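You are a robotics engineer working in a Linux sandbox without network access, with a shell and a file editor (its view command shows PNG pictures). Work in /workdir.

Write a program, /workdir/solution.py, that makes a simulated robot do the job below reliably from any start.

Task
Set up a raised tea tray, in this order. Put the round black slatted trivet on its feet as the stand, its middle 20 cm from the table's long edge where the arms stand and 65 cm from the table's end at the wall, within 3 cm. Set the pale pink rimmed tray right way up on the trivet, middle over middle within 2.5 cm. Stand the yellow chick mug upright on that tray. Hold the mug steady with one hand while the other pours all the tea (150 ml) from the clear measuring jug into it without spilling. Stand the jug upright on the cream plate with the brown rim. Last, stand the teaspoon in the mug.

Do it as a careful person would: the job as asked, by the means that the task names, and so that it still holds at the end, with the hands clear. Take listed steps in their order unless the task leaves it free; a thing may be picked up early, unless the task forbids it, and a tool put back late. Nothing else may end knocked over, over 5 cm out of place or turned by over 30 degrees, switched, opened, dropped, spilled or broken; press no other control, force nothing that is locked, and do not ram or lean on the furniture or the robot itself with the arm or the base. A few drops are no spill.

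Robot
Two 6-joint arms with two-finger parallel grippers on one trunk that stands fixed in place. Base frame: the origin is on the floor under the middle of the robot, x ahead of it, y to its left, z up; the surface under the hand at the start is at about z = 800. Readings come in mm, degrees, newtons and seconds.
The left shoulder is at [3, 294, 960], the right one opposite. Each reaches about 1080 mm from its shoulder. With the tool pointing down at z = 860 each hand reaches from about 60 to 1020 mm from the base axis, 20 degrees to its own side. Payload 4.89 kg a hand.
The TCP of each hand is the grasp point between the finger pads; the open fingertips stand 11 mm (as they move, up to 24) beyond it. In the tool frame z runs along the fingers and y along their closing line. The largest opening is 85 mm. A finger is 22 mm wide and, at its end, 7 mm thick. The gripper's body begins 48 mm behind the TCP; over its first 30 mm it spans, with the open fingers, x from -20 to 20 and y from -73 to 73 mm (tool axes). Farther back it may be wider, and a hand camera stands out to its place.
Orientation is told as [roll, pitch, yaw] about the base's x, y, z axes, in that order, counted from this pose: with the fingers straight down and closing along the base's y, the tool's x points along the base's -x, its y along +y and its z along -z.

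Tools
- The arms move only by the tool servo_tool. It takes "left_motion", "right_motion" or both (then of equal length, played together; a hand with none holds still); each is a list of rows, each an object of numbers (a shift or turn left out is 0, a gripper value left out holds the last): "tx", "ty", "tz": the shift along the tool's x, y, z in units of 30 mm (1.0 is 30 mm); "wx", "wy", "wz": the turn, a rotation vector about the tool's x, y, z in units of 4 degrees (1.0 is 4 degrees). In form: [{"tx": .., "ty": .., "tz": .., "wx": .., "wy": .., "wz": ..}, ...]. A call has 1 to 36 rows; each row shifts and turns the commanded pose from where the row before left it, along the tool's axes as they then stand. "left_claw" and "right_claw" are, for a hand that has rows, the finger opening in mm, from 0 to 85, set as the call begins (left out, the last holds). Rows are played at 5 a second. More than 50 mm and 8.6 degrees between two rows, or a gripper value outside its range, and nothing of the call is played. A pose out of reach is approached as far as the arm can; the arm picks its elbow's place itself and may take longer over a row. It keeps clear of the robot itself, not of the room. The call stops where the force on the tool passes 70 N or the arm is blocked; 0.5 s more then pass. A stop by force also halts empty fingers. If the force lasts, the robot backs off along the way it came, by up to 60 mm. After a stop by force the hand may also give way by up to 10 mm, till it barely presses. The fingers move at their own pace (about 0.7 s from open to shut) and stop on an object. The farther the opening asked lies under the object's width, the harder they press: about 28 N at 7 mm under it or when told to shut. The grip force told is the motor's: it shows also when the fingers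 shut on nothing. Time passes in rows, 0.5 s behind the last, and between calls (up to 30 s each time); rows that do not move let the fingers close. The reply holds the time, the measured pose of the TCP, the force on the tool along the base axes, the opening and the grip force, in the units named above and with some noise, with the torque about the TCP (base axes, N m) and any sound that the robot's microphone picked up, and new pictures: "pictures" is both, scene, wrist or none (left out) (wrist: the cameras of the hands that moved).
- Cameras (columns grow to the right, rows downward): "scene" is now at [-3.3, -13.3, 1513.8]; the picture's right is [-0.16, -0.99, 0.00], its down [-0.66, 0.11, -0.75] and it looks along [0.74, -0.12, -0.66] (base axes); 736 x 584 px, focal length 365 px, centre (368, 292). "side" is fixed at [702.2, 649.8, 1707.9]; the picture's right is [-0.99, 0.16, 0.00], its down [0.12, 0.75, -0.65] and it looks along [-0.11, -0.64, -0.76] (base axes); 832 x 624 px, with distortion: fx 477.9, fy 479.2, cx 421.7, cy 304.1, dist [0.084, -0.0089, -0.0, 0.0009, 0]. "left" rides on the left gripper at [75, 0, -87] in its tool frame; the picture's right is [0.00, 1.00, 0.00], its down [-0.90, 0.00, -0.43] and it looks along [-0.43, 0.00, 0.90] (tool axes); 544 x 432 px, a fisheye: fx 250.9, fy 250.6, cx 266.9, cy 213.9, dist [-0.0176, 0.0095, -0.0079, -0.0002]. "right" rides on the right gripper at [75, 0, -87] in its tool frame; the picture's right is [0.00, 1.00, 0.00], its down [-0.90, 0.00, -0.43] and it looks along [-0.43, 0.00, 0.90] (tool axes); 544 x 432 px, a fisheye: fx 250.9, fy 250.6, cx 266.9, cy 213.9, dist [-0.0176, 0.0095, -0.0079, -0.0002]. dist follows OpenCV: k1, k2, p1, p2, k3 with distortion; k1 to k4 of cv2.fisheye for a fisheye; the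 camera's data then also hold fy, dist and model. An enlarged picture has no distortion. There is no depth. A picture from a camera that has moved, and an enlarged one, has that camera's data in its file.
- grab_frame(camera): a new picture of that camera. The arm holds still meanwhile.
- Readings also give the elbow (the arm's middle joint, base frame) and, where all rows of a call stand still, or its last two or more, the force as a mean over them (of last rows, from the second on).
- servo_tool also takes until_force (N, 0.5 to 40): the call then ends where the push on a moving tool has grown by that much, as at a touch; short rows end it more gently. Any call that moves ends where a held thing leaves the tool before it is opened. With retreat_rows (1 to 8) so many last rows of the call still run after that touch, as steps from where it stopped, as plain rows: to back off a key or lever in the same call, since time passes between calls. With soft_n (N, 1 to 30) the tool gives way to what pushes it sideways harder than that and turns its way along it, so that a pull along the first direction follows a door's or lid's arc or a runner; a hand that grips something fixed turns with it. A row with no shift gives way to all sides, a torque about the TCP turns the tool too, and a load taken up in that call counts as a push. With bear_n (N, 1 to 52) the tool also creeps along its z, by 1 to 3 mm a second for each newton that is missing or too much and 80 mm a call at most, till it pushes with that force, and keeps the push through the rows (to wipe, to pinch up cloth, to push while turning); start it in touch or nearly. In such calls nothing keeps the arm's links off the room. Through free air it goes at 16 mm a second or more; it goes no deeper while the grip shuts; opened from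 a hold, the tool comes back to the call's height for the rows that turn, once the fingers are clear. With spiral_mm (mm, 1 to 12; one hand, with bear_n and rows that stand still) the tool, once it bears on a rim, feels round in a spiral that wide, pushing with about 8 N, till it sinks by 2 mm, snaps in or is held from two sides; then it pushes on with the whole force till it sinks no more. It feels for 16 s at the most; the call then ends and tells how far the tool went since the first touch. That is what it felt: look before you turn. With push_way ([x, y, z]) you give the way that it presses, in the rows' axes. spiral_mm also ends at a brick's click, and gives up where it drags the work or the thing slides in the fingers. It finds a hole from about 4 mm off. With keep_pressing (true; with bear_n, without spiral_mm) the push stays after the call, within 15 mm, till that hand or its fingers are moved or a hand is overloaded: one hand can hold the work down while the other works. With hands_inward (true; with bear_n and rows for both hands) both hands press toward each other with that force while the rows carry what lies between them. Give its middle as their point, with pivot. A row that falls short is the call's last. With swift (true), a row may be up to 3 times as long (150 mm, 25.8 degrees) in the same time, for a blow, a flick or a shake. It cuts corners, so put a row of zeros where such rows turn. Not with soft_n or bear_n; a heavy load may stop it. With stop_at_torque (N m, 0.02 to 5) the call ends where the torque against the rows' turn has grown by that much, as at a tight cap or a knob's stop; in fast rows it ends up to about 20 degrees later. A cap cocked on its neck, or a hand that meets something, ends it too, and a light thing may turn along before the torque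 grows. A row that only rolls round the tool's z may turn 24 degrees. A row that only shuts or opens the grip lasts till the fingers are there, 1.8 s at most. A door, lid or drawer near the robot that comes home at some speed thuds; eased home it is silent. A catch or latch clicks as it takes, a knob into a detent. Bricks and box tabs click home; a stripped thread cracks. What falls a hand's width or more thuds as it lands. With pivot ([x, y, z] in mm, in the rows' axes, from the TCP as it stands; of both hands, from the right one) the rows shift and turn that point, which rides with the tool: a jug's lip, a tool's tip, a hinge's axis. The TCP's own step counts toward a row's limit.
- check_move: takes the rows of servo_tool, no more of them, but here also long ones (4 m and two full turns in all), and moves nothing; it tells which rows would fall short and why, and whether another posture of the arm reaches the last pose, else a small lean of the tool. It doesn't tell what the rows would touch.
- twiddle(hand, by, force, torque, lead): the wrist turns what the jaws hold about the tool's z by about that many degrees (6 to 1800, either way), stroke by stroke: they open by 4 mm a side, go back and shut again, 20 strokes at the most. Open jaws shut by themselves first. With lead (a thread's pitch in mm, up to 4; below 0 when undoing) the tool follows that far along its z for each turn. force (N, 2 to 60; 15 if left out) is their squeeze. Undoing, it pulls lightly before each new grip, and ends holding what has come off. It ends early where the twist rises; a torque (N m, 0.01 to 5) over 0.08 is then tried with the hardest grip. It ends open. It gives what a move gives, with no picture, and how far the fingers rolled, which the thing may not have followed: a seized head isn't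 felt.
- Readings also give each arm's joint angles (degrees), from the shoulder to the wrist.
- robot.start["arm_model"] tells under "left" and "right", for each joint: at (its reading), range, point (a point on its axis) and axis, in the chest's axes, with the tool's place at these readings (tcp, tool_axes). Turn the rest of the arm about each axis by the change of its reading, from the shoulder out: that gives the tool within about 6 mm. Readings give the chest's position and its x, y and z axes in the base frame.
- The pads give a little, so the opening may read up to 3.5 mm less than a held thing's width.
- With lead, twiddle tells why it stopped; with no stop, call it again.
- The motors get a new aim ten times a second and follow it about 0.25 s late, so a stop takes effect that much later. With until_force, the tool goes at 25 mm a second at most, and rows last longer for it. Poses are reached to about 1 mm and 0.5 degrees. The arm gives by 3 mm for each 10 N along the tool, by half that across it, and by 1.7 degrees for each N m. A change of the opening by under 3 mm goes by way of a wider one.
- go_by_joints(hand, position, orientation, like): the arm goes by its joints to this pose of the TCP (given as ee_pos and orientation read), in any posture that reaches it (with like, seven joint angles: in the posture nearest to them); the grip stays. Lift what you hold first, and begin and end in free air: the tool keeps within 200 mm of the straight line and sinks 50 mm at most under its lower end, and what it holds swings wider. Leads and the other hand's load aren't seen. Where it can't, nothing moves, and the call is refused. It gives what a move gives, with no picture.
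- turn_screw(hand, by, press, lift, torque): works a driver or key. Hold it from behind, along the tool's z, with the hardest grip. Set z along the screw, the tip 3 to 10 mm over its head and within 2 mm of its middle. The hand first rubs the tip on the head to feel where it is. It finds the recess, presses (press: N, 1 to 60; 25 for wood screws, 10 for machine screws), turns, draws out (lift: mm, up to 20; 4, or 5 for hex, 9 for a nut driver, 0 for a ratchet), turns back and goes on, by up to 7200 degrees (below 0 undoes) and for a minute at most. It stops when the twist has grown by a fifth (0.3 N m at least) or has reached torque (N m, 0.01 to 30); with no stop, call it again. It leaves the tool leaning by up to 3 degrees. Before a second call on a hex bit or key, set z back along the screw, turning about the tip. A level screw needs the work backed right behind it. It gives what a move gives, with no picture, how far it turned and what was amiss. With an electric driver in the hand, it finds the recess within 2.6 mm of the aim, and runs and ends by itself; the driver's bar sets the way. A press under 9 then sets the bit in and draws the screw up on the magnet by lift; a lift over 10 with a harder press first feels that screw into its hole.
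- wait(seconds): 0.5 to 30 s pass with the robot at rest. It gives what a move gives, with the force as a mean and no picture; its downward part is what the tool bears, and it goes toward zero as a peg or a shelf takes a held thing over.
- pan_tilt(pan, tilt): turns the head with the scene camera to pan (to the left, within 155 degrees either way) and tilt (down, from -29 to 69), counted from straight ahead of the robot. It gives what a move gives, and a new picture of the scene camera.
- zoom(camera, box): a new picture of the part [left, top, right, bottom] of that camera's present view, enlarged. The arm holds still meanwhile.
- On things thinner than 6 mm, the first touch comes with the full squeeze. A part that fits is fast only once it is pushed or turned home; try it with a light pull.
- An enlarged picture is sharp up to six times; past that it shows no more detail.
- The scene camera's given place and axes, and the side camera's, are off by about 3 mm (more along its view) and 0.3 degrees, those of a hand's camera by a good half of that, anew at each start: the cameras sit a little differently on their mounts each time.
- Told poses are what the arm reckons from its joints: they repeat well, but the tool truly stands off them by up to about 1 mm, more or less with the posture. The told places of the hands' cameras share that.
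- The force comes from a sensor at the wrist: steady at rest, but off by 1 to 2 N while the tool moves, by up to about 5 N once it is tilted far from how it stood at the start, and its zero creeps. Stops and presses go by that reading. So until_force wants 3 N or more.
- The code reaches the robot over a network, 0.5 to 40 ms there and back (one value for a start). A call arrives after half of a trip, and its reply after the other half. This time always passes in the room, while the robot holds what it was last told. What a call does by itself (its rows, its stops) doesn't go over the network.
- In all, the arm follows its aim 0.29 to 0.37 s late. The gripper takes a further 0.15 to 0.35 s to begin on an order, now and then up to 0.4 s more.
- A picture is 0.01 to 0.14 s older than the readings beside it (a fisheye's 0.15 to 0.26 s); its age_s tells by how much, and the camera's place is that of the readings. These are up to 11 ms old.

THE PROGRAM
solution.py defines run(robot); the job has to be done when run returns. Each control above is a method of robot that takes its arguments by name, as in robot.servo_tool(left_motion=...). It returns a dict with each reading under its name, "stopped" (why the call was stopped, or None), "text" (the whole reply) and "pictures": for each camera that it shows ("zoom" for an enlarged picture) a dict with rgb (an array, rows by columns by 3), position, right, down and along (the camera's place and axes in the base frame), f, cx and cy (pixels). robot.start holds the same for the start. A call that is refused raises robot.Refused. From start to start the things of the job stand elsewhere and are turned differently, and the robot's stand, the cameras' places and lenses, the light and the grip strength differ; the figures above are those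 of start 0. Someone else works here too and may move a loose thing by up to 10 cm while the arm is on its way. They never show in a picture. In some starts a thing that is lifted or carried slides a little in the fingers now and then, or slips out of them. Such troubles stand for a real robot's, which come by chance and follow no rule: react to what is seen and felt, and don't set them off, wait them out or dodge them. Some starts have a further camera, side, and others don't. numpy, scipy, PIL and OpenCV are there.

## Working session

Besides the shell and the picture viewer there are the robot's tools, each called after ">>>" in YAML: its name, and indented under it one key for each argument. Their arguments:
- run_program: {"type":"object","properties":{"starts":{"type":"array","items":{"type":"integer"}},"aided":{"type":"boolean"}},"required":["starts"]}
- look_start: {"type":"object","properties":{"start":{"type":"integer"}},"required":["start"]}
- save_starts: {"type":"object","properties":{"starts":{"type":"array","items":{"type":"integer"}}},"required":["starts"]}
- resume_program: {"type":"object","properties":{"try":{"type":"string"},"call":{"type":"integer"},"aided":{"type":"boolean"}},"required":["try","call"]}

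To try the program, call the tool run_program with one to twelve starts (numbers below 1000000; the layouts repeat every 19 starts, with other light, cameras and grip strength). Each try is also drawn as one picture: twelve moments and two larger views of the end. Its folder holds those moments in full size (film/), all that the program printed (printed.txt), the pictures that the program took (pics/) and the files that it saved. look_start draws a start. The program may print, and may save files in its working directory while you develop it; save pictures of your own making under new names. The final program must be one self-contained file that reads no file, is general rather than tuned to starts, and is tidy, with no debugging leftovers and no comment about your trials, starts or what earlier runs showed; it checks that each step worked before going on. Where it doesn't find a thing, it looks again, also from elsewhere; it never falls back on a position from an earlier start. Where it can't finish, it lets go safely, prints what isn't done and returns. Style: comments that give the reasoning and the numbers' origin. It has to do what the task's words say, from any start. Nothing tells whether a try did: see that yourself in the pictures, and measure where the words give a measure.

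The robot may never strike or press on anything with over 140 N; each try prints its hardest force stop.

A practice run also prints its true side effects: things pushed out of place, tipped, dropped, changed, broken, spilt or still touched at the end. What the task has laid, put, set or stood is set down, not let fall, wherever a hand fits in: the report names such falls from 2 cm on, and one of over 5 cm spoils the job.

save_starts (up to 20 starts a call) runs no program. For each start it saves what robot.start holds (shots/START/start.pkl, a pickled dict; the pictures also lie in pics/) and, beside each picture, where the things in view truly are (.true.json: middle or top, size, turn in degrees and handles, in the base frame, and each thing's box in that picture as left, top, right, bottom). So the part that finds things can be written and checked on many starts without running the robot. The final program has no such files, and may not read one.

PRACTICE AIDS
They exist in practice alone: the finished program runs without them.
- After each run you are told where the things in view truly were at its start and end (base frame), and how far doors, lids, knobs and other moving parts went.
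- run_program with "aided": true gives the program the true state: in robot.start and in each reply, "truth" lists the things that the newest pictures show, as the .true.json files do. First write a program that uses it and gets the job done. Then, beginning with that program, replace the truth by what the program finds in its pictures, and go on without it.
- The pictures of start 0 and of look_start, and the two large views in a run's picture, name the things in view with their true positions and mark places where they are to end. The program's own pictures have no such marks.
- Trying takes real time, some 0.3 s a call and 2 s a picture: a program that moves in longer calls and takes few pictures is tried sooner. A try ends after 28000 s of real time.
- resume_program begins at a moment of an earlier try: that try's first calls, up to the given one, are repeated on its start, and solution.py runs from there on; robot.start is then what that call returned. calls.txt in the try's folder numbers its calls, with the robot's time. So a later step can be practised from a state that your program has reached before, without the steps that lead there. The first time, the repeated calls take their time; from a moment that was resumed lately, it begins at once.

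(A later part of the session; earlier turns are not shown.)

```bash
cd /workdir; cat src/b_room.py src/c_arms.py
```

```text
# ------------------------------------------------------------------------------------ the room

# The things' measures. The x axis runs along the tray's length, toward the handle of the mug
# and of the jug, and toward the bowl of the spoon.
TRIVET_RADIUS, TRIVET_HEIGHT = 90.0, 18.0
TRAY_HALF_LENGTH, TRAY_HALF_WIDTH, TRAY_HEIGHT, TRAY_FLOOR = 145.0, 102.5, 20.0, 3.0
MUG_RIM, MUG_HEIGHT, MUG_FLOOR, MUG_BEAK_AT = 42.0, 114.0, 4.0, 77.4
JUG_RIM, JUG_HEIGHT, JUG_LIP = 60.0, 145.0, 71.0
PLATE_RADIUS, PLATE_HEIGHT, PLATE_FLOOR = 85.0, 18.0, 5.0
SPOON_HALF_LENGTH = 70.0
TABLE_DEPTH, TABLE_LENGTH = 620.0, 1528.0
# What a thing may rest on but the table: up to how far off its middle along x and y, and how high.
SUPPORTS = {"tray": ("trivet", 70, 70, TRIVET_HEIGHT), "mug": ("tray", 120, 80, TRAY_FLOOR),
            "jug": ("plate", 50, 50, PLATE_FLOOR), "spoon": ("tray", 125, 85, TRAY_FLOOR)}

# As an obstacle a thing is a few upright prisms with rounded corners:
# x, y, half length, half width, radius round that rectangle, bottom, top.
PRISMS = {
    "trivet": [(0, 0, 0, 0, TRIVET_RADIUS, 0, TRIVET_HEIGHT)],
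    "tray": [(0, 0, TRAY_HALF_LENGTH - 15, TRAY_HALF_WIDTH - 15, 15, 0, TRAY_HEIGHT)],
    "mug": [(0, 0, 0, 0, 55, 0, MUG_HEIGHT), (68, 0, 10, 0, 9, 20, 102), (13, 59, 0, 0, 14, 35, 80)],
    "jug": [(0, 0, 0, 0, JUG_RIM, 0, JUG_HEIGHT), (-58, 0, 0, 0, 13, 115, JUG_HEIGHT),
            (77, 0, 14, 0, 12, 32, 138)],
    "plate": [(0, 0, 0, 0, PLATE_RADIUS, 0, PLATE_HEIGHT)],
    "spoon": [(-20, 0, 45, 0, 5, 0, 14), (47, 0, 9, 0, 15, 0, 14)],
}
# What belongs to the room and is kept clear of, counted from the table's near corner at the wall.
FURNITURE = [
    (1000, 764, 1000, 764, 0, -800, 0),  # the two tables
    (0, -500, 3000, 500, 0, -800, 2000),  # the wall
    (523, 178, 0, 0, 56, 312, 355),  # the lamp: its head, the bend of its neck, its stem, its foot
    (548, 110, 0, 22, 25, 250, 355),
    (590, 65, 12, 12, 32, 0, 320),
    (600, 74, 0, 0, 72, 0, 25),
    (1220, 764, 600, 764, 0, 0, 90),  # the cooking things on the rear table, higher by the stove
    (1250, 350, 600, 350, 0, 0, 220),
    (70, 1440, 0, 0, 70, 0, 240),  # the kitchen roll
    (215, 1200, 0, 128, 14, 0, 30),  # the skimmer's handle and head, and the tongs
    (217, 1360, 0, 0, 60, 0, 30),
    (340, 1310, 35, 135, 15, 0, 30),
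]
# The robot's own beam, arm bases and head post, counted from the floor under its middle.
TRUNK = [(20, 0, 130, 560, 0, 0, 800), (-60, 0, 0, 0, 60, 0, 1620)]
# As a load a thing is a set of balls.
LOADS = {
    "tray": balls([(x, y, 10) for x in np.linspace(-135, 135, 7) for y in np.linspace(-93, 93, 5)], 10),
    "mug": np.vstack([balls(ring(32, 14, 6), 14),
                      [(0, 0, 55, 55), (70, 0, 42, 18), (70, 0, 82, 18), (13, 59, 57, 15)]]),
    "jug": np.vstack([balls(ring(36, 16, 8), 16), balls(ring(40, 70, 8), 16),
                      balls(ring(44, 129, 8), 16), [(-63, 0, 138, 8), (92, 0, 45, 14)]]),
    "spoon": balls([(x, 0, 7) for x in np.linspace(-63, 63, 6)], 7),
}


def prisms_at(pose, prisms):
    """Prisms given in the frame of an upright pose, with the heading of their length added."""
    prisms = np.array(prisms, float)
    prisms[:, :2] = carried(pose, prisms[:, :3] * [1, 1, 0])[:, :2]
    prisms[:, 5:] += pose[2, 3]
    return np.column_stack([prisms, np.full(len(prisms), yaw_of(pose))])


def distance_to_prisms(shape, prisms):
    """The least distance from a set of balls to the prisms; below 0 where they overlap."""
    px, py, half_x, half_y, radius, bottom, top, yaw = prisms.T
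    x, y, z, size = np.moveaxis(shape, -1, 0)[..., None]
    c, s = np.cos(np.radians(yaw)), np.sin(np.radians(yaw))
    dx = np.abs(c * (x - px) + s * (y - py)) - half_x
    dy = np.abs(c * (y - py) - s * (x - px)) - half_y
    beside = np.hypot(np.maximum(dx, 0), np.maximum(dy, 0)) + np.minimum(np.maximum(dx, dy), 0) - radius
    over = np.maximum(z - top, bottom - z)
    apart = np.hypot(np.maximum(beside, 0), np.maximum(over, 0)) + np.minimum(np.maximum(beside, over), 0)
    return (apart - size).min((-1, -2))


def distance_to_balls(shape, others):
    a, b = shape[..., :3], others[:, :3]
    squared = (a * a).sum(-1)[..., None] + (b * b).sum(-1) - 2 * a @ b.T
    return (np.sqrt(np.maximum(squared, 0)) - shape[..., 3:] - others[:, 3]).min((-1, -2))


class Room:
    """What has been seen so far: the table and the things of the job."""

    def __init__(self):
        self.corner = None  # pose of the table's near corner at the wall, x into the table
        self.things = {}
        self.jug_emptied = False

    def on_table(self, x, y, yaw=0.0):
        """The pose(s) x from the table's long edge and y from its end at the wall."""
        return self.corner @ placed(x, y, 0.0, yaw)

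    def over_table(self, points):
        """Tell which points are over the near table."""
        x, y, _ = np.moveaxis(carried(inv(self.corner), points), -1, 0)
        return (x > 10.0) & (x < TABLE_DEPTH) & (y > 10.0) & (y < TABLE_LENGTH)

    def support(self, name, point):
        """What a thing at this point rests on, and the pose in which it does."""
        bearer, half_x, half_y, floor = SUPPORTS.get(name, (None, 0, 0, 0))
        if bearer in self.things:
            x, y, _ = carried(inv(self.things[bearer]), point[None])[0]
            if abs(x) < half_x and abs(y) < half_y:
                return bearer, at(point[0], point[1], self.things[bearer][2, 3] + floor)
        return "table", at(point[0], point[1], TABLE_Z)

    def prisms(self, skip=()):
        parts = [prisms_at(np.eye(4), TRUNK)]
        if self.corner is None:
            parts.append(prisms_at(at(z=TABLE_Z), [(1000, 0, 850, 2000, 0, 0, 250)]))
        else:
            parts.append(prisms_at(self.corner, FURNITURE[1:] if "table" in skip else FURNITURE))
        parts += [prisms_at(pose, PRISMS[name]) for name, pose in self.things.items() if name not in skip]
        return np.vstack(parts)

    def clearance(self, shape, skip=()):
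        return distance_to_prisms(shape, self.prisms(skip))


# ------------------------------------------------------------------------------------ moving

AMPLE = 30.0  # room beyond this many mm makes a pose no better
WIDE_OPEN = 85.0
PARK = {"left": at(300.0, 450.0, 1270.0) @ aim(0.0), "right": at(300.0, -350.0, 1270.0) @ aim(0.0)}
PARK_TURNED_OVER = np.array([-25.0, -20.0, 110.0, -20.0, -90.0, 0.0])  # joint angles


def joint_line(*corners):
    """Joint angles along straight legs through the corners, at most 2 degrees apart."""
    legs = [np.linspace(a, b, int(np.abs(b - a).max() / 2.0) + 2)[1:] for a, b in zip(corners, corners[1:])]
    return np.concatenate([corners[0][None]] + legs)


def paced(path, step, turn):
    """The path cut into calls of at most 36 poses, each speeding up and slowing down gently."""
    effort = np.maximum(norm(np.diff(place_of(path), axis=0)) / step, angle_between(path[:-1], path[1:]) / turn)
    reached = np.concatenate([[0.0], np.cumsum(effort + 1e-9)])
    calls = int(reached[-1] / 33.0) + 1
    count = int(np.ceil(reached[-1] / calls)) + 2
    speed = np.minimum(1.0, np.minimum(np.arange(count) + 1, count - np.arange(count)) / 3.0)
    for call in range(calls):
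        marks = (call + np.cumsum(speed) / speed.sum()) * reached[-1] / calls
        index = np.interp(marks, reached, np.arange(len(path)))
        legs = np.minimum(index.astype(int), len(path) - 2)
        yield [between(path[i], path[i + 1], share) for i, share in zip(legs, index - legs)]


def rows_for(start, poses):
    """The rows of servo_tool that lead through the poses: units of 30 mm and 4 degrees."""
    rows = []
    for pose in poses:
        change, start = inv(start) @ pose, pose
        turn = Rotation.from_matrix(change[:3, :3]).as_rotvec(degrees=True)
        values = np.concatenate([place_of(change) / 30.0, turn / 4.0])
        rows.append(dict(zip(("tx", "ty", "tz", "wx", "wy", "wz"), values.tolist())))
    return rows


class Arms:
    """Moves the arms, and tells whether the room leaves space for a pose."""

    def __init__(self, robot, room):
        self.robot, self.room, self.readings = robot, room, robot.start
        # Rows count from the pose last commanded, which under load is not quite the one measured.
        self.aimed = {hand: self.tool(hand) for hand in HANDS}
        self.holding = {hand: None for hand in HANDS}  # (name, the tool's pose in the thing's frame)
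        self.supposed = {}

    def tool(self, hand):
        pose = at(*self.readings[hand + "_ee_pos"])
        turn = Rotation.from_euler("xyz", self.readings[hand + "_orientation"], degrees=True)
        pose[:3, :3] = turn.as_matrix() @ TOOL_DOWN
        return pose

    def joints(self, hand):
        return np.delete(self.readings[hand + "_joint angles"], 2)

    def posture(self, hand):
        return np.sign(self.joints(hand)[4])

    def gap(self, hand):
        return self.readings[hand + "_finger_gap"]

    def shape(self, hand):
        """The arm and its gripper as they stand, as balls."""
        q, tool, gap = self.supposed.get(hand) or (self.joints(hand), self.tool(hand), self.gap(hand))
        return np.vstack([arm_at(q, hand)[1], balls_at(tool, palm_shape(gap)), balls_at(tool, finger_shape(gap))])

    @contextmanager
    def imagined(self, hand, posture, tool, gap):
        """Plan for the other arm as if this one stood at that tool pose."""
        self.supposed[hand] = (joints_for(tool, hand, posture)[0], tool, gap)
        try:
            yield
        finally:
            del self.supposed[hand]

    def spare(self, hand, posture, poses, gap, touching=()):
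        """The room to spare at these tool poses in mm, up to AMPLE; below 0 where there is none.

        touching names what the gripper is meant to come close to. A degree left to a joint's
        limit counts as 2 mm. The margins cover the errors of the models and of the pictures.
        """
        q, free = joints_for(poses, hand, posture)
        spare = np.atleast_1d(np.minimum(2.0 * free, AMPLE))
        q, poses, flat = q.reshape(-1, 6), poses.reshape(-1, 4, 4), spare.reshape(-1)
        neighbour = np.vstack([self.shape(other(hand)), balls([arm_base(other(hand))], 90.0)])
        reachable = np.flatnonzero(flat > -15.0)
        for i in np.array_split(reachable, len(reachable) // 400 + 1):
            links = arm_at(q[i], hand)[1]
            palm, fingers = balls_at(poses[i], palm_shape(gap)), balls_at(poses[i], finger_shape(gap))
            flat[i] = np.minimum.reduce([
                flat[i], self.room.clearance(links) - 12.0,
                self.room.clearance(palm, set(touching) - {"table"}) - 5.0,
                2.0 * self.room.clearance(fingers, touching) - 4.0,
                distance_to_balls(np.concatenate([links, palm, fingers], -2), neighbour) - 15.0,
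                # The arm's own gripper against its upper arm and forearm, the first 16 balls.
                (norm(palm[:, :, None, :3] - links[:, None, :16, :3]) - palm[:, :, None, 3]
                 - links[:, None, :16, 3]).min((1, 2))])
        return flat.reshape(np.shape(free))

    def path_spare(self, hand, posture, path, gap, touching=()):
        """The least room along a path; none if a joint would have to jump."""
        if np.abs(np.diff(joints_for(path, hand, posture)[0], axis=0)).max() > 30.0:
            return -AMPLE
        return self.spare(hand, posture, path, gap, touching).min()

    def play(self, hand, poses, claw=None, **options):
        """One call of servo_tool. Tells whether it ended at a touch that until_force asked for."""
        if claw is not None:
            options[hand + "_claw"] = claw
        options[hand + "_motion"] = rows_for(self.aimed[hand], poses)
        self.readings = self.robot.servo_tool(**options)
        stopped = self.readings["stopped"]
        short = norm(place_of(self.tool(hand)) - place_of(poses[-1])) > 12.0
        self.aimed[hand] = self.tool(hand) if stopped or short else poses[-1]
        if stopped and "until_force" in options and "as much as was asked" in stopped:
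            return True
        if stopped or short:
            raise Trouble(f"the {hand} arm stopped: {stopped or 'it fell short of its aim'}")
        return False

    def follow(self, hand, path, step=40.0, turn=7.0, claw=None, **options):
        """Follow a path at step mm and turn degrees a row at most. Tells whether it met a touch."""
        path = np.concatenate([self.aimed[hand][None], path])
        return any(self.play(hand, poses, claw, **options) for poses in paced(path, step, turn))

    def go(self, hand, *corners, **options):
        return self.follow(hand, line(self.aimed[hand], *corners), **options)

    def feel(self, hand, goal, force=4.0):
        """Creep straight toward the goal till something is touched. Tells whether it was."""
        return self.go(hand, goal, step=4.0, until_force=force)

    def set_fingers(self, hand, opening):
        # Eight rows are 1.6 s: the gripper's delay of up to 0.75 s and its 0.7 s of travel.
        self.play(hand, [self.aimed[hand]] * 8, opening)

    def route(self, hand, goal):
        """A free way by the joints to the goal, in the arm's present posture."""
        posture, start = self.posture(hand), self.aimed[hand]
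        ends = joints_for(np.stack([start, goal]), hand, posture)[0]
        over = joints_for(raised(np.stack([start, goal]), 90.0), hand, posture)[0]
        load = self.holding[hand]
        gap, touching = (self.gap(hand), (load[0],)) if load else (WIDE_OPEN, ())

        def room_along(path):
            spare = self.spare(hand, posture, path, gap, touching)
            if load:
                shape = balls_at(path @ inv(load[1]), LOADS[load[0]])
                spare = np.minimum(spare, self.room.clearance(shape, touching) - 10.0)
            # Keep further off on the way than at its ends, where there may be little choice.
            from_ends = np.minimum(norm(place_of(path) - place_of(start)), norm(place_of(path) - place_of(goal)))
            return spare - np.minimum(min(spare[0], spare[-1], 0.0) - 2.0 + from_ends / 10.0, 10.0)

        scatter = np.random.default_rng(0).normal(size=(150, 6)) * [20, 20, 25, 35, 20, 20]
        detours = ends.mean(0) + [0, -10, 0, 0, 0, 0] + scatter[np.argsort(norm(scatter))]
        detours = detours[np.sign(detours[:, 4]) == posture]
        options = [[], [over[1]], [over[0]], list(over)] + [[q] for q in detours] + [
            [over[0], q, over[1]] for q in detours]
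        for stops in options:
            path = arm_at(joint_line(ends[0], *stops, ends[1]), hand)[0]
            if room_along(path).min() >= 0:
                return path
        raise Trouble(f"the {hand} arm finds no free way")

    def travel(self, hand, goal, posture=None):
        """Go round whatever is in the way. An empty hand opens as it goes."""
        if posture not in (None, self.posture(hand)):
            self.turn_wrist_over(hand, posture)
        if self.holding[hand]:
            self.follow(hand, self.route(hand, goal), step=25.0, turn=5.0)
        else:
            self.follow(hand, self.route(hand, goal), claw=WIDE_OPEN)

    def turn_wrist_over(self, hand, posture):
        """Change the posture, high over the table: rows can't lead through the straight wrist."""
        before, after = (np.array([-5.0, -15.0, 100.0, 40.0, 28.0 * sign, 0.0]) for sign in (-posture, posture))
        self.travel(hand, arm_at(before, hand)[0])
        goal = arm_at(after, hand)[0]
        turn = Rotation.from_matrix(goal[:3, :3] @ TOOL_DOWN).as_euler("xyz", degrees=True)
        self.readings = self.robot.go_by_joints(hand=hand, position=place_of(goal).tolist(),
                                                orientation=turn.tolist(), like=np.insert(after, 2, 0.0).tolist())
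        self.aimed[hand] = self.tool(hand)
        if self.posture(hand) != posture:
            raise Trouble(f"the {hand} wrist did not turn over")

    def park(self, hand):
        """Take an empty hand up and back, out of the head camera's view of the table."""
        goal = PARK[hand] if self.posture(hand) > 0 else arm_at(PARK_TURNED_OVER, hand)[0]
        if norm(place_of(self.aimed[hand]) - place_of(goal)) > 5.0:
            self.travel(hand, goal)
```

```bash
cd /workdir; cat src/d_vision.py
```

```text
# ------------------------------------------------------------------------------------ seeing

# A tint is a set of weights on the logarithms of red, green and blue. Only its difference between
# neighbouring spots is used, so a camera's gain and colour cast drop out. The scales make the
# step at a thing's edge several units, and that of grain or a soft shadow less than one.
DARK = np.array([-1.0, -1.0, -1.0]) * 2.5
RED = np.array([1.0, -1.0, 0.0]) * 25.0
YELLOW = np.array([0.5, 0.5, -1.0]) * 8.0
UNSEEN = 0.15  # the score of a stretch of outline that doesn't show; a bare table scores 0

# A thing is known by the outlines of its convex parts: the points that span a part, the tint that
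# it has more of than what is behind it, how far in from its edge it has that, and the part's say.
Part = namedtuple("Part", "points tint depth weight clear", defaults=[False])
# Its looks: the parts, and how many of the first of them are round; the tint, place and radius of
# the blob that it is first sought as; the first steps of a fit in mm and degrees (0 if it is all
# round); and the score from which a fit is believed, about midway between a true and a chance one.
Looks = namedtuple("Looks", "parts round tint blob radius step turn enough")


def lathe(*profile):
    """The points of a round body from its (radius, height) profile."""
    return np.concatenate([ring(radius, z, 48) for radius, z in profile])


def slab(half_length, half_width, corner, z):
    """The points of a level rectangle with rounded corners."""
    points = carried(spin("z", 5.0), ring(corner, z, 36))
    return points + np.sign(points) * [half_length - corner, half_width - corner, 0.0]


def bar(half_width, *corners):
    """The points of a shape in the x, z plane that reaches so far to either side of it."""
    return np.array([(x, y, z) for x, z in corners for y in (-half_width, half_width)], float)


MUG_PARTS = [  # body, handle, beak
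    Part(lathe((38, 0), (51, 14), (53.5, 28), (50.5, 48), (MUG_RIM, MUG_HEIGHT)), YELLOW, 20, 3),
    Part(bar(8, (48, 27), (66, 29), (81, 45), (85, 68), (80, 90), (68, 98), (46, 96)),
         0.7 * DARK + 0.2 * RED, 3, 2),
    Part(carried(spin("z", MUG_BEAK_AT), np.vstack([bar(11, (54, 38), (54, 57)),
                                                    bar(5, (71, 46), (71, 54))])), 0.3 * RED, 5, 0.7)]
JUG_PARTS = [  # body, spout, the handle's top and its leg
    Part(np.vstack([lathe((51.5, 0), (59, JUG_HEIGHT)), bar(1, (-72, JUG_HEIGHT))]),
         1.5 * DARK, 20, 3, True),
    Part(np.vstack([bar(33, (-49, JUG_HEIGHT)), bar(1, (-72, JUG_HEIGHT), (-55, 120))]),
         2.0 * DARK, 3, 1, True),
    Part(bar(10.8, (60, 128), (60, 138), (92, 138), (98, 130)), 2.5 * DARK, 1, 1, True),
    Part(bar(10.5, (92, 32), (101, 32), (92, 125), (101, 125)), 2.5 * DARK, 1, 1, True)]
TEA_IN_JUG = Part(lathe((48.5, 3), (48.5, 22)), 0.4 * RED, 20, 2)
SPOON_PARTS = [  # bowl, handle
    Part(carried(at(46.5) @ spin("y", -7.0), lathe((14.5, 8), (9, 0)) * [1.6, 1, 1]), DARK, 3, 3),
    Part(np.vstack([bar(4.5, (-68, 5), (-45, 8)), bar(1.5, (20, 8))]), DARK, 2, 2)]
TRIVET_RING = Part(lathe((89, 9), (TRIVET_RADIUS, 16)), DARK, 4, 1)
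TRAY_SHELL = Part(np.vstack([slab(144.5, 102, 24, TRAY_HEIGHT), slab(139, 96, 18, 0)]), RED, 20, 1)
PLATE_RIM = Part(lathe((PLATE_RADIUS, 16)), RED + YELLOW, 2.5, 1)
LOOKS = {
    "trivet": Looks([TRIVET_RING], 1, DARK, (0, 0, 14), 90, 5, 0, 0.5),
    "tray": Looks([TRAY_SHELL], 0, RED, (0, 0, 10), 120, 10, 6, 0.45),
    "mug": Looks(MUG_PARTS, 1, YELLOW, (0, 0, 80), 70, 6, 10, 0.36),
    "jug": Looks([TEA_IN_JUG] + JUG_PARTS, 2, RED, (0, 0, 15), 70, 5, 10, 0.28),
    "empty jug": Looks(JUG_PARTS, 1, DARK, (0, 0, 60), 70, 5, 10, 0.28),
    "plate": Looks([PLATE_RIM], 1, YELLOW, (0, 0, 10), 100, 4, 0, 0.5),
    "spoon": Looks(SPOON_PARTS, 0, DARK, (46.5, 0, 5), 18, 3, 3, 0.38),
}


def capped(step):
    """Steps of a tint brought into -1 to 1, so that a few stark edges don't outweigh the rest."""
    return step / (1.0 + np.abs(step))


def outline(points, eye, count=48):
    """Spots along the outline of a convex body as the eye sees it, and the outward way at each."""
    rays = unit(points - eye)
    sight = unit(rays.mean(0))
    flat = rays @ np.linalg.svd(sight[None])[2][1:].T / (rays @ sight)[:, None]
    starts = cv2.convexHull(np.float32(1e3 * flat), returnPoints=False).ravel()
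    ends = np.roll(starts, -1)
    reached = np.r_[0.0, np.cumsum(norm(rays[ends] - rays[starts]) + 1e-9)]
    index = np.interp((np.arange(count) + 0.5) / count * reached[-1], reached, range(len(reached)))
    leg = index.astype(int)
    along = (points[ends] - points[starts])[leg]
    spots = points[starts][leg] + (index - leg)[:, None] * along
    outward = unit(np.cross(along, spots - eye))
    return spots, outward * np.sign((outward * (spots - points.mean(0))).sum())


def plane_grid(pose, xs, ys):
    """The points at these x (rows) and y (columns) in the x, y plane of a pose."""
    return carried(pose, np.stack(np.broadcast_arrays(xs[:, None], ys, 0.0), -1))


class Picture:
    """One camera's picture, without what the robot's own arms (given as balls) hide."""

    def __init__(self, camera, arms):
        self.camera, self.eye = camera, np.asarray(camera["position"], float)
        self.axes = np.array([camera["right"], camera["down"], camera["along"]], float)
        self.fisheye = camera.get("model") == "fisheye"
        # The 12 grey levels added keep the grain on black things from counting as contrast.
        self.logs = np.log(np.float32(camera["rgb"]) + 12.0)
        # A clear thing darkens the table behind it, but tells nothing in front of what is black.
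        light = self.logs.mean(-1)
        self.black = light < np.percentile(light, 80) - 1.0
        rows, columns = light.shape
        off = np.dstack(np.meshgrid(np.arange(2, columns, 4) - camera["cx"],
                                    np.arange(2, rows, 4) - camera["cy"])) / camera["f"]
        angle = norm(off) if self.fisheye else np.arctan(norm(off))
        rays = np.dstack([np.sin(angle)[..., None] * unit(off), np.cos(angle)]) @ self.axes
        toward = arms[:, :3] - self.eye
        sizes = (arms[:, 3] + 2.0) / norm(toward)
        apart = sizes < 0.85  # all but the balls that stand for the camera's own housing
        hidden = (rays @ unit(toward[apart]).T > np.sqrt(1.0 - sizes[apart] ** 2)).any(-1)
        if self.fisheye:  # the lens's black surround, and the palm along the bottom
            hidden |= (angle > 1.05) | (off[..., 1] > 0.53)
        self.hidden = cv2.resize(np.uint8(hidden), (columns, rows), interpolation=cv2.INTER_NEAREST) > 0

    def pixels(self, points):
        camera = self.camera
        x, y, z = np.moveaxis(np.float32(points - self.eye) @ np.float32(self.axes.T), -1, 0)
        if self.fisheye:
            off = np.hypot(x, y) + 1e-6
            angle = np.minimum(np.arctan2(off, z), 1.3)
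            scale = angle * np.polyval(np.float32([*camera["dist"][::-1], 1.0]), angle ** 2) / off
        else:
            scale = 1.0 / np.maximum(z, 1.0)
        return (np.float32(camera["cx"] + camera["f"] * scale * x),
                np.float32(camera["cy"] + camera.get("fy", camera["f"]) * scale * y))

    def pixel_size(self, point):
        """How many mm a pixel covers at that point."""
        return norm(point - self.eye) / self.camera["f"]

    def sample(self, points, tint, blur, clear=False):
        """The tint at these points of the room, blurred by so many mm; NaN where it is hidden."""
        sigma = np.clip(blur / self.pixel_size(points.reshape(-1, 3).mean(0)), 0.5, 12.0)
        image = cv2.GaussianBlur(self.logs @ np.float32(tint), (0, 0), float(sigma))
        image[self.hidden | (clear & self.black)] = np.nan
        u, v = self.pixels(points.reshape(-1, points.shape[-2], 3))
        values = [cv2.remap(image, u[i:i + 30000], v[i:i + 30000], cv2.INTER_LINEAR, borderValue=np.nan)
                  for i in range(0, len(u), 30000)]  # remap takes no more rows at once
        return np.concatenate(values).reshape(points.shape[:-1])

    def match(self, parts, poses, shifts, span):
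        """How well the parts' outlines fit, from -1 to 1, for each pose with each shift.

        The tint is compared span mm inside and outside each spot of an outline.
        """
        total = 0.0
        for part in parts:
            outlines = [outline(points, self.eye) for points in carried(poses, part.points)]
            spots, outward = np.swapaxes(outlines, 0, 1)
            pairs = np.stack([spots - min(span, part.depth) * outward, spots + span * outward])
            inside, outside = self.sample(pairs[:, :, None] + shifts[:, None], part.tint,
                                          0.4 * span, part.clear)
            total += part.weight * np.nan_to_num(capped(inside - outside), nan=UNSEEN).mean(-1)
        return total / sum(part.weight for part in parts)

    def fit(self, looks, pose, reach, swing, step=None, plane=None):
        """The score and the pose of the best fit within reach mm and swing degrees of a pose.

        The thing may slide in the x, y plane of the pose called plane and turn about its z axis;
        that is the level plane through its blob if none is given. Each round halves the steps.
        """
        plane = pose @ at(*looks.blob) if plane is None else plane
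        step = step or looks.step
        turn = looks.turn * step / looks.step
        finest = 1.5 * max(self.pixel_size(place_of(plane)), 1.0)
        while step > 0.3:
            offsets = step * np.arange(-(reach // step), reach // step + 1)
            angles = turn * np.arange(-(swing // turn), swing // turn + 1) if turn else np.zeros(1)
            shifts = np.column_stack(grid(offsets, offsets)) @ plane[:3, :2].T
            poses = plane @ spin("z", angles) @ inv(plane) @ pose
            scores = self.match(looks.parts, poses, shifts, max(step, finest))
            i, j = np.unravel_index(scores.argmax(), scores.shape)
            pose, plane = at(*shifts[j]) @ poses[i], at(*shifts[j]) @ plane
            reach, swing, step, turn = 1.1 * step, 1.1 * turn, step / 2.0, turn / 2.0
        return scores.max(), pose

    def seek(self, looks, pose):
        """The best fit about a roughly known place, turned any way. Round parts need no turning."""
        if not looks.round:
            return self.fit(looks, pose, 0.6 * looks.radius, 180.0)
        body = looks._replace(parts=looks.parts[:looks.round], turn=0)
        return self.fit(looks, self.fit(body, pose, looks.radius, 0.0)[1], looks.step, 180.0)

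    def blobs(self, looks, spots):
        """The places of the blobs of a thing's tint on a grid of spots, the most marked first."""
        pitch = norm(spots[0, 1] - spots[0, 0])
        plan = np.ma.masked_invalid(self.sample(spots, looks.tint, pitch / 2, looks.parts[0].clear))
        seen = np.float32(~np.ma.getmaskarray(plan))
        plan = np.float32(capped(0.5 * (plan - np.ma.median(plan))).filled(0.0))
        core, around = (cv2.GaussianBlur(plan, (0, 0), sigma)
                        / (cv2.GaussianBlur(seen, (0, 0), sigma) + 1e-6)
                        for sigma in looks.radius / pitch * np.array([0.5, 1.0]))
        marked = (core - around) * seen
        peaks = (marked > 0) & (marked == cv2.dilate(marked, np.ones((7, 7), np.uint8)))
        return spots[peaks][np.argsort(-marked[peaks])]

    def table_corner(self, guess, reach):
        """The table's near corner at the wall within reach mm of a guess, or None.

        The long edge is a step from the white top to something darker. The end at the wall shows
        as a crease, about a tenth darker than table and wall 32 mm to either side of it.
        """
        across, along = np.arange(-reach, reach, 2.0), np.arange(20.0, 1200.0, 8.0)
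        edges = []
        for frame in guess @ spin("z", np.arange(-5.0, 5.1, 0.25)):
            dark = self.sample(plane_grid(frame, across, along), DARK, 1.0)
            scores = np.nan_to_num(capped(0.5 * (dark[:-2] - dark[2:]))).mean(1)
            edges.append((scores.max(), frame @ at(across[scores.argmax() + 1])))
        edge, frame = max(edges, key=first)
        dark = self.sample(plane_grid(frame, along, across), DARK, 3.0)
        crease = np.ma.masked_invalid(dark[:, 16:-16] - (dark[:, :-32] + dark[:, 32:]) / 2.0)
        shown = crease.count(0) > max(10, crease.count(0).max() / 3)
        scores = np.ma.median(crease, 0).filled(0.0) * shown
        if edge < 0.12 or scores.max() < 0.25:
            return None
        return frame @ at(y=across[scores.argmax() + 16])


class Eyes:
    """Takes pictures and finds the things of the job in them."""

    def __init__(self, robot, arms, room):
        self.robot, self.arms, self.room = robot, arms, room

    def picture(self, reply, camera):
        return Picture(reply["pictures"][camera], np.vstack([self.arms.shape(h) for h in HANDS]))

    def from_hand(self, hand):
        return self.picture(self.robot.grab_frame(camera=hand), hand)

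    def from_head(self, point, radius=None):
        """Turn the head to the point, and enlarge what is within the radius if one is given."""
        toward = point - self.robot.start["pictures"]["scene"]["position"]
        tilt = np.degrees(np.arctan2(-toward[2], norm(toward[:2])))
        reply = self.robot.pan_tilt(pan=float(heading_of(toward)), tilt=float(min(tilt, 68.0)))
        wide = self.picture(reply, "scene")
        if radius is None:
            return wide
        size = np.array(wide.hidden.shape[::-1])
        half = radius / wide.pixel_size(point) * size / size[0]
        box = np.clip(np.array(wide.pixels(point)) + [-half, half], 0, size)
        return self.picture(self.robot.zoom(camera="scene", box=box.astype(int).ravel().tolist()), "zoom")

    def looks(self, name):
        return LOOKS["empty jug" if name == "jug" and self.room.jug_emptied else name]

    def candidates(self, name, picture, point, reach):
        """Fits (score, pose) at the likeliest places on the table within reach mm of the point."""
        looks, offsets = self.looks(name), np.arange(-reach, reach, 5.0)
        level = raised(self.room.support(name, point)[1], looks.blob[2])
        blobs, fits = picture.blobs(looks, plane_grid(level, offsets, offsets)), []
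        for blob in blobs[self.room.over_table(blobs)]:
            bearer, pose = self.room.support(name, blob)
            # A blob that lies in or behind something else belongs to that.
            sight = balls(blob + np.outer(np.arange(0, 200, 15), unit(picture.eye - blob)), 16.0)
            if self.room.clearance(sight, (name, "table", bearer)) > 0:
                fits.append(picture.seek(looks, pose @ at(-looks.blob[0])))
            if len(fits) == 4:
                break
        return fits

    def locate(self, name, picture, point, reach):
        """The score and pose of a thing within reach mm of the point; None if it doesn't show."""
        looks, fits = self.looks(name), self.candidates(name, picture, point, reach)
        if name in self.room.things:
            fits.append(picture.seek(looks, self.room.things[name]))
        if not fits:
            return None
        pose = max(fits, key=first)[1]
        pose = self.room.support(name, place_of(pose))[1] @ spin("z", yaw_of(pose))
        score, pose = picture.fit(looks, pose, 3.0 * looks.step, 2.0 * looks.turn)
        if name == "jug":  # its handle is so faint that only the finest steps are sure to find it
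            score, pose = picture.fit(looks, pose, 1.5, 180.0, step=1.25)
        return (score, pose) if score >= looks.enough else None

    def still_there(self, name, picture):
        """Tell whether a thing is where it was measured, from a picture that may show little of it.

        Such a picture measures less well than one from above, so the pose is changed only where
        the thing clearly is elsewhere.
        """
        looks, known = self.looks(name), self.room.things[name]
        score, _ = picture.fit(looks, known, 4.0, 2.0 * looks.turn / looks.step, step=2.0)
        fits = self.candidates(name, picture, place_of(known), 160.0)
        fits.append(picture.seek(looks, known))
        rival, pose = max((fit for fit in fits if level_distance(fit[1], known) > 12.0),
                          key=first, default=(0.0, None))
        self.dbg = score, rival
        if rival > max(score + 0.04, looks.enough):
            self.room.things[name] = pose
        return score > max(rival - 0.04, 0.7 * looks.enough)

    def slid(self, hand, picture):
        """The score and the tool's pose in the frame of what it holds, as the picture shows it.

        A thing can only slide between the pads: along the tool's x and z, and round its y.
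        """
        (name, grasp), tool = self.arms.holding[hand], self.arms.tool(hand)
        score, pose = picture.fit(self.looks(name), tool @ inv(grasp), 15.0, 25.0, step=2.5,
                                  plane=tool @ spin("x", 90.0))
        return score, inv(pose) @ tool
```

```bash
cd /workdir; cat src/e_plans.py
```

```text
# ------------------------------------------------------------------------------------ planning

APPROACH = 70.0  # the last straight stretch along the fingers, onto a thing and off it again
POINTING_DOWN = [("right", 1), ("left", 1)]  # the arms and postures for a grip from above
POURING_ARM = ("left", -1)
CARRY_HEIGHTS = np.array([22.0, 36.0, 50.0, 65.0, 80.0, 110.0, 150.0])  # the lowest that is free is used

# Ways to take a thing: the tool's poses in the thing's frame, how little each is liked, the opening
# to come with, and the least and the most that the gap may read once the fingers have it.
Grasps = namedtuple("Grasps", "poses costs opening gaps")
Grip = namedtuple("Grip", "hand posture pose opening gaps")


def rim_pinch(angle, radius, height, flare, lean, flip):
    """One finger on either side of a wall that flares outward, the pads' middle at that height."""
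    return placed(0, 0, 0, angle) @ at(radius, 0, height) @ spin("y", flare) @ aim(90.0, lean, flip) @ at(z=-12.0)


def tray_grasps():
    """The middle of a long side, where the tray's weight has the shortest lever."""
    angle, lean, flip = grid((90, -90), np.arange(-30, 31, 10), (0, 1))
    # The lowest corner of a pad stays 7 mm over the table, clear of the tray's floor too.
    height = 7.0 + 12.0 * np.cos(np.radians(lean)) + 11.0 * np.abs(np.sin(np.radians(lean)))
    return Grasps(rim_pinch(angle, TRAY_HALF_WIDTH - 2.5, height, 15.0, lean, flip), 2.0 * np.abs(lean), 22.0, (1.0, 9.0))


def mug_grasps():
    """The rim, away from the handle: the body is wider than the gripper opens."""
    angle, lean, flip = grid(np.arange(45, 316, 15), np.arange(-40, 41, 10), (0, 1))
    return Grasps(rim_pinch(angle, MUG_RIM - 3.0, MUG_HEIGHT - 12.0, 0.0, lean, flip), 0.6 * np.abs(lean), 36.0, (2.0, 14.0))


def jug_rim_grasps():
    """The rim between handle and spout; good for moving the jug, though not for pouring."""
    angle, lean, flip = grid(np.r_[45:136:15, 225:316:15], np.arange(-40, 41, 10), (0, 1))
    return Grasps(rim_pinch(angle, JUG_RIM - 2.0, JUG_HEIGHT - 15.0, 4.0, lean, flip), 0.6 * np.abs(lean), 36.0, (1.0, 12.0))


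def jug_hook_grasps():
    """From the side, one finger through the handle just under its top, as a hand holds a jug.

    The pads lie flat on the handle's 10 mm thick leg, 96 mm from the jug's axis. The TCP stops
    9 mm short of the leg's middle, or the inner knuckle would meet the jug's wall.
    """
    heading, lean = grid((-90, 90), (90, 75))
    return Grasps(at(96.0, 0.0, 104.0) @ aim(heading, lean, True) @ at(z=-9.0), 90.0 - lean, 33.0, (6.0, 14.0))


def mug_handle_grasps():
    """Across the outermost part of the handle, from the side and above, leaving the mouth free."""
    lean, flip = grid((50, 60), (0, 1))
    return Grasps(at(82.0, 0.0, 72.0) @ aim(180.0, lean, flip), lean - 50.0, 45.0, (8.0, 24.0))


def spoon_grasps(leans):
    """Across the handle 25 mm behind the middle, where it arches off the table.

    A pad's lowest corner is on the table. A lean above 0 points the fingers toward the bowl.
    """
    lean, flip = grid(leans, (0, 1))
    corner = at(-11.0 * np.sign(lean) * (1 - 2 * flip), 0.0, -fingertip(0.0))
    return Grasps(at(-25.0, 0.0, 0.5) @ aim(0.0, lean, flip) @ corner, 0.0 * lean, 28.0, (2.0, 13.0))


def pour_path(mug, heading):
    """The jug's poses from upright beside the mug to empty, its spout toward the heading.

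    Tea 23 mm deep reaches the lip at a tilt of about 68 degrees and is gone by 90. So by 62 the
    lip is in its place, 20 mm over the rim and 12 mm short of the axis to allow for the stream's
    throw. Before that it is further back and higher, to keep the jug off the mug and the tray.
    """
    tilt = np.arange(0.0, 106.0)
    early = np.clip(1.0 - tilt / 62.0, 0.0, 1.0)
    lip = at(-12.0 - 78.0 * early, 0.0, MUG_HEIGHT + 20.0 + 62.0 * np.sqrt(early * (2.0 - early)))
    return placed(*place_of(mug), heading) @ lip @ spin("y", tilt) @ placed(-JUG_LIP, 0.0, -JUG_HEIGHT, 180.0)


class Planner:
    """Chooses among the ways to look at, take and carry a thing."""

    def __init__(self, arms, room):
        self.arms, self.room = arms, room

    def effort(self, hand, posture, poses):
        """How far the joints have to go; changing the posture counts as a long way."""
        apart = np.abs(joints_for(poses, hand, posture)[0] - self.arms.joints(hand)).max(-1)
        return 0.1 * apart + 20.0 * (posture != self.arms.posture(hand))

    def viewpoints(self, hand, point, distance):
        """Tool poses whose camera looks down on the point, the best first."""
        tilt, heading, roll = grid((0, 12, 24, 36, 48), np.arange(0, 360, 30), np.arange(0, 360, 30))
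        sight = at(*point) @ spin("z", heading) @ spin("y", 180.0 - tilt) @ spin("z", roll)
        # The point shows 10 degrees off the picture's middle, on the side away from the fingers.
        poses = sight @ at(z=-distance) @ spin("y", -10.0) @ inv(CAMERA_IN_TOOL)
        posture = self.arms.posture(hand)
        spare = self.arms.spare(hand, posture, poses, WIDE_OPEN)
        costs = np.where(spare > 5.0, tilt - 0.5 * spare + self.effort(hand, posture, poses), np.inf)
        return [(costs[i], hand, poses[i]) for i in np.argsort(costs) if np.isfinite(costs[i])]

    def room_to_grip(self, hand, posture, tools, opening, touching):
        """The room to spare for coming to these tool poses along the fingers, or leaving them."""
        return np.minimum(self.arms.spare(hand, posture, tools, opening, touching),
                          self.arms.spare(hand, posture, backed(tools, APPROACH), WIDE_OPEN, touching))

    def grips(self, name, pose, grasps, arms):
        """The grips that reach a thing in this pose, with their costs, the best first."""
        found, tools = [], pose @ grasps.poses
        for hand, posture in arms:
            spare = self.room_to_grip(hand, posture, tools, grasps.opening, (name, "table"))
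            costs = grasps.costs - 2.0 * spare + self.effort(hand, posture, tools)
            found += [(costs[i], Grip(hand, posture, grasps.poses[i], grasps.opening, grasps.gaps))
                      for i in np.flatnonzero(spare >= 0)]
        return sorted(found, key=first)

    def carry_path(self, name, grip, start, end):
        """The tool's path that takes an upright thing low over the table to the end pose, or None."""
        leg = (place_of(end) - place_of(start)) * [1, 1, 0]
        turn = wrapped(yaw_of(end) - yaw_of(start))
        clear = 30.0 if name == "tray" else 15.0  # a tray held by its rim sags on the far side
        for bow, turn in [(b, t) for b in (0, 70, -70, 150, -150) for t in (turn, turn - 360.0 * np.sign(turn))]:
            share = np.linspace(0, 1, int(max((norm(leg) + 2 * abs(bow)) / 12.0, abs(turn) / 4.0)) + 2)
            spots = place_of(start) + np.outer(share, leg) + np.outer(bow * np.sin(np.pi * share), way(heading_of(leg) + 90))
            level = placed(spots[:, 0], spots[:, 1], TABLE_Z, yaw_of(start) + turn * share)
            layers = raised(level[:, None], CARRY_HEIGHTS)
            q, free = joints_for(layers @ grip.pose, grip.hand, grip.posture)
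            if free.max(1).min() < 0 or np.abs(np.diff(q[:, 2], axis=0)).max() > 30.0:
                continue
            room = self.room.clearance(balls_at(layers, LOADS[name]), (name,))
            needed = np.minimum(clear, room[[0, -1]].max(1).min() - 1.0)  # it may stand close by the wall
            fits = (room >= needed) & (self.arms.spare(grip.hand, grip.posture, layers @ grip.pose, grip.gaps[1], (name,)) >= 0)
            if not fits.any(1).all():
                continue
            height = uniform_filter1d(maximum_filter1d(CARRY_HEIGHTS[fits.argmax(1)], 7), 7)
            level = raised(level, height)
            path = np.concatenate([line(start, level[0]), level, line(level[-1], end)]) @ grip.pose
            if self.arms.path_spare(grip.hand, grip.posture, path, grip.gaps[1], (name, "table")) >= 0:
                return path
        return None

    def transfer(self, name, grips, start, targets, costs):
        """The best of the grips with the best of the target poses that it can be carried to, or None."""
        options = []
        for cost, grip in grips[:80]:
            tools = targets @ grip.pose
            spare = self.room_to_grip(grip.hand, grip.posture, tools, grip.opening, (name, "table"))
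            q = joints_for(np.concatenate([tools, [start @ grip.pose]]), grip.hand, grip.posture)[0]
            total = cost + costs - 2.0 * spare + 0.1 * np.abs(q[:-1] - q[-1]).max(-1)
            options += [(total[i], grip, targets[i]) for i in np.argsort(np.where(spare >= 0, total, np.inf))[:12]
                        if spare[i] >= 0]
        for _, grip, target in sorted(options, key=first)[:60]:
            if self.carry_path(name, grip, start, raised(target, 12.0)) is not None:
                return grip, target
        return None

    def free_spots(self, name):
        """Upright poses on the bare table around a thing, to set it down in and take it anew."""
        here = self.room.things[name]
        dx, dy, yaw = grid(np.arange(-240, 121, 60), np.arange(-240, 421, 60), np.arange(0, 360, 30))
        spots = placed(here[0, 3] + dx, here[1, 3] + dy, TABLE_Z, yaw)
        depth = place_of(inv(self.room.corner) @ spots)[:, 0]
        room = self.room.clearance(balls_at(spots, LOADS[name]), (name, "table"))
        good = (room > 30.0) & (depth > 100.0)
        costs = 0.1 * np.hypot(dx, dy) + 0.1 * np.abs(wrapped(yaw - yaw_of(here))) - 0.3 * np.minimum(room, 100.0)
        return spots[good], costs[good]

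    def pours(self, hooks, holder):
        """The ways to pour with these grasps on the jug: (cost, the grasp's index, the jug's poses)."""
        found, (hand, posture) = [], POURING_ARM
        for heading in np.arange(0.0, 360.0, 15.0):
            path = pour_path(self.room.things["mug"], heading)
            jug = balls_at(path[::3], LOADS["jug"])
            room = min(distance_to_balls(jug, self.arms.shape(holder)).min() - 15.0,
                       self.room.clearance(jug, ("jug", "mug")).min() - 5.0)
            for i, pose in enumerate(hooks.poses):
                spare = min(room, self.arms.path_spare(hand, posture, path[::3] @ pose, hooks.gaps[1], ("jug",)))
                if spare >= 0:
                    found.append((-3.0 * spare, i, path))
        return found

    def pour_from(self, jug, hooks, pours):
        """The best grip on a jug in this pose, and the pour that it can be carried to, or None."""
        options = [(cost + extra + 0.1 * abs(wrapped(yaw_of(path[0]) - yaw_of(jug))), grip, path)
                   for cost, grip in self.grips("jug", jug, hooks, [POURING_ARM])
                   for extra, i, path in pours if np.array_equal(hooks.poses[i], grip.pose)]
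        for _, grip, path in sorted(options, key=first)[:8]:
            if self.carry_path("jug", grip, jug, path[0]) is not None:
                return grip, path
        return None
```

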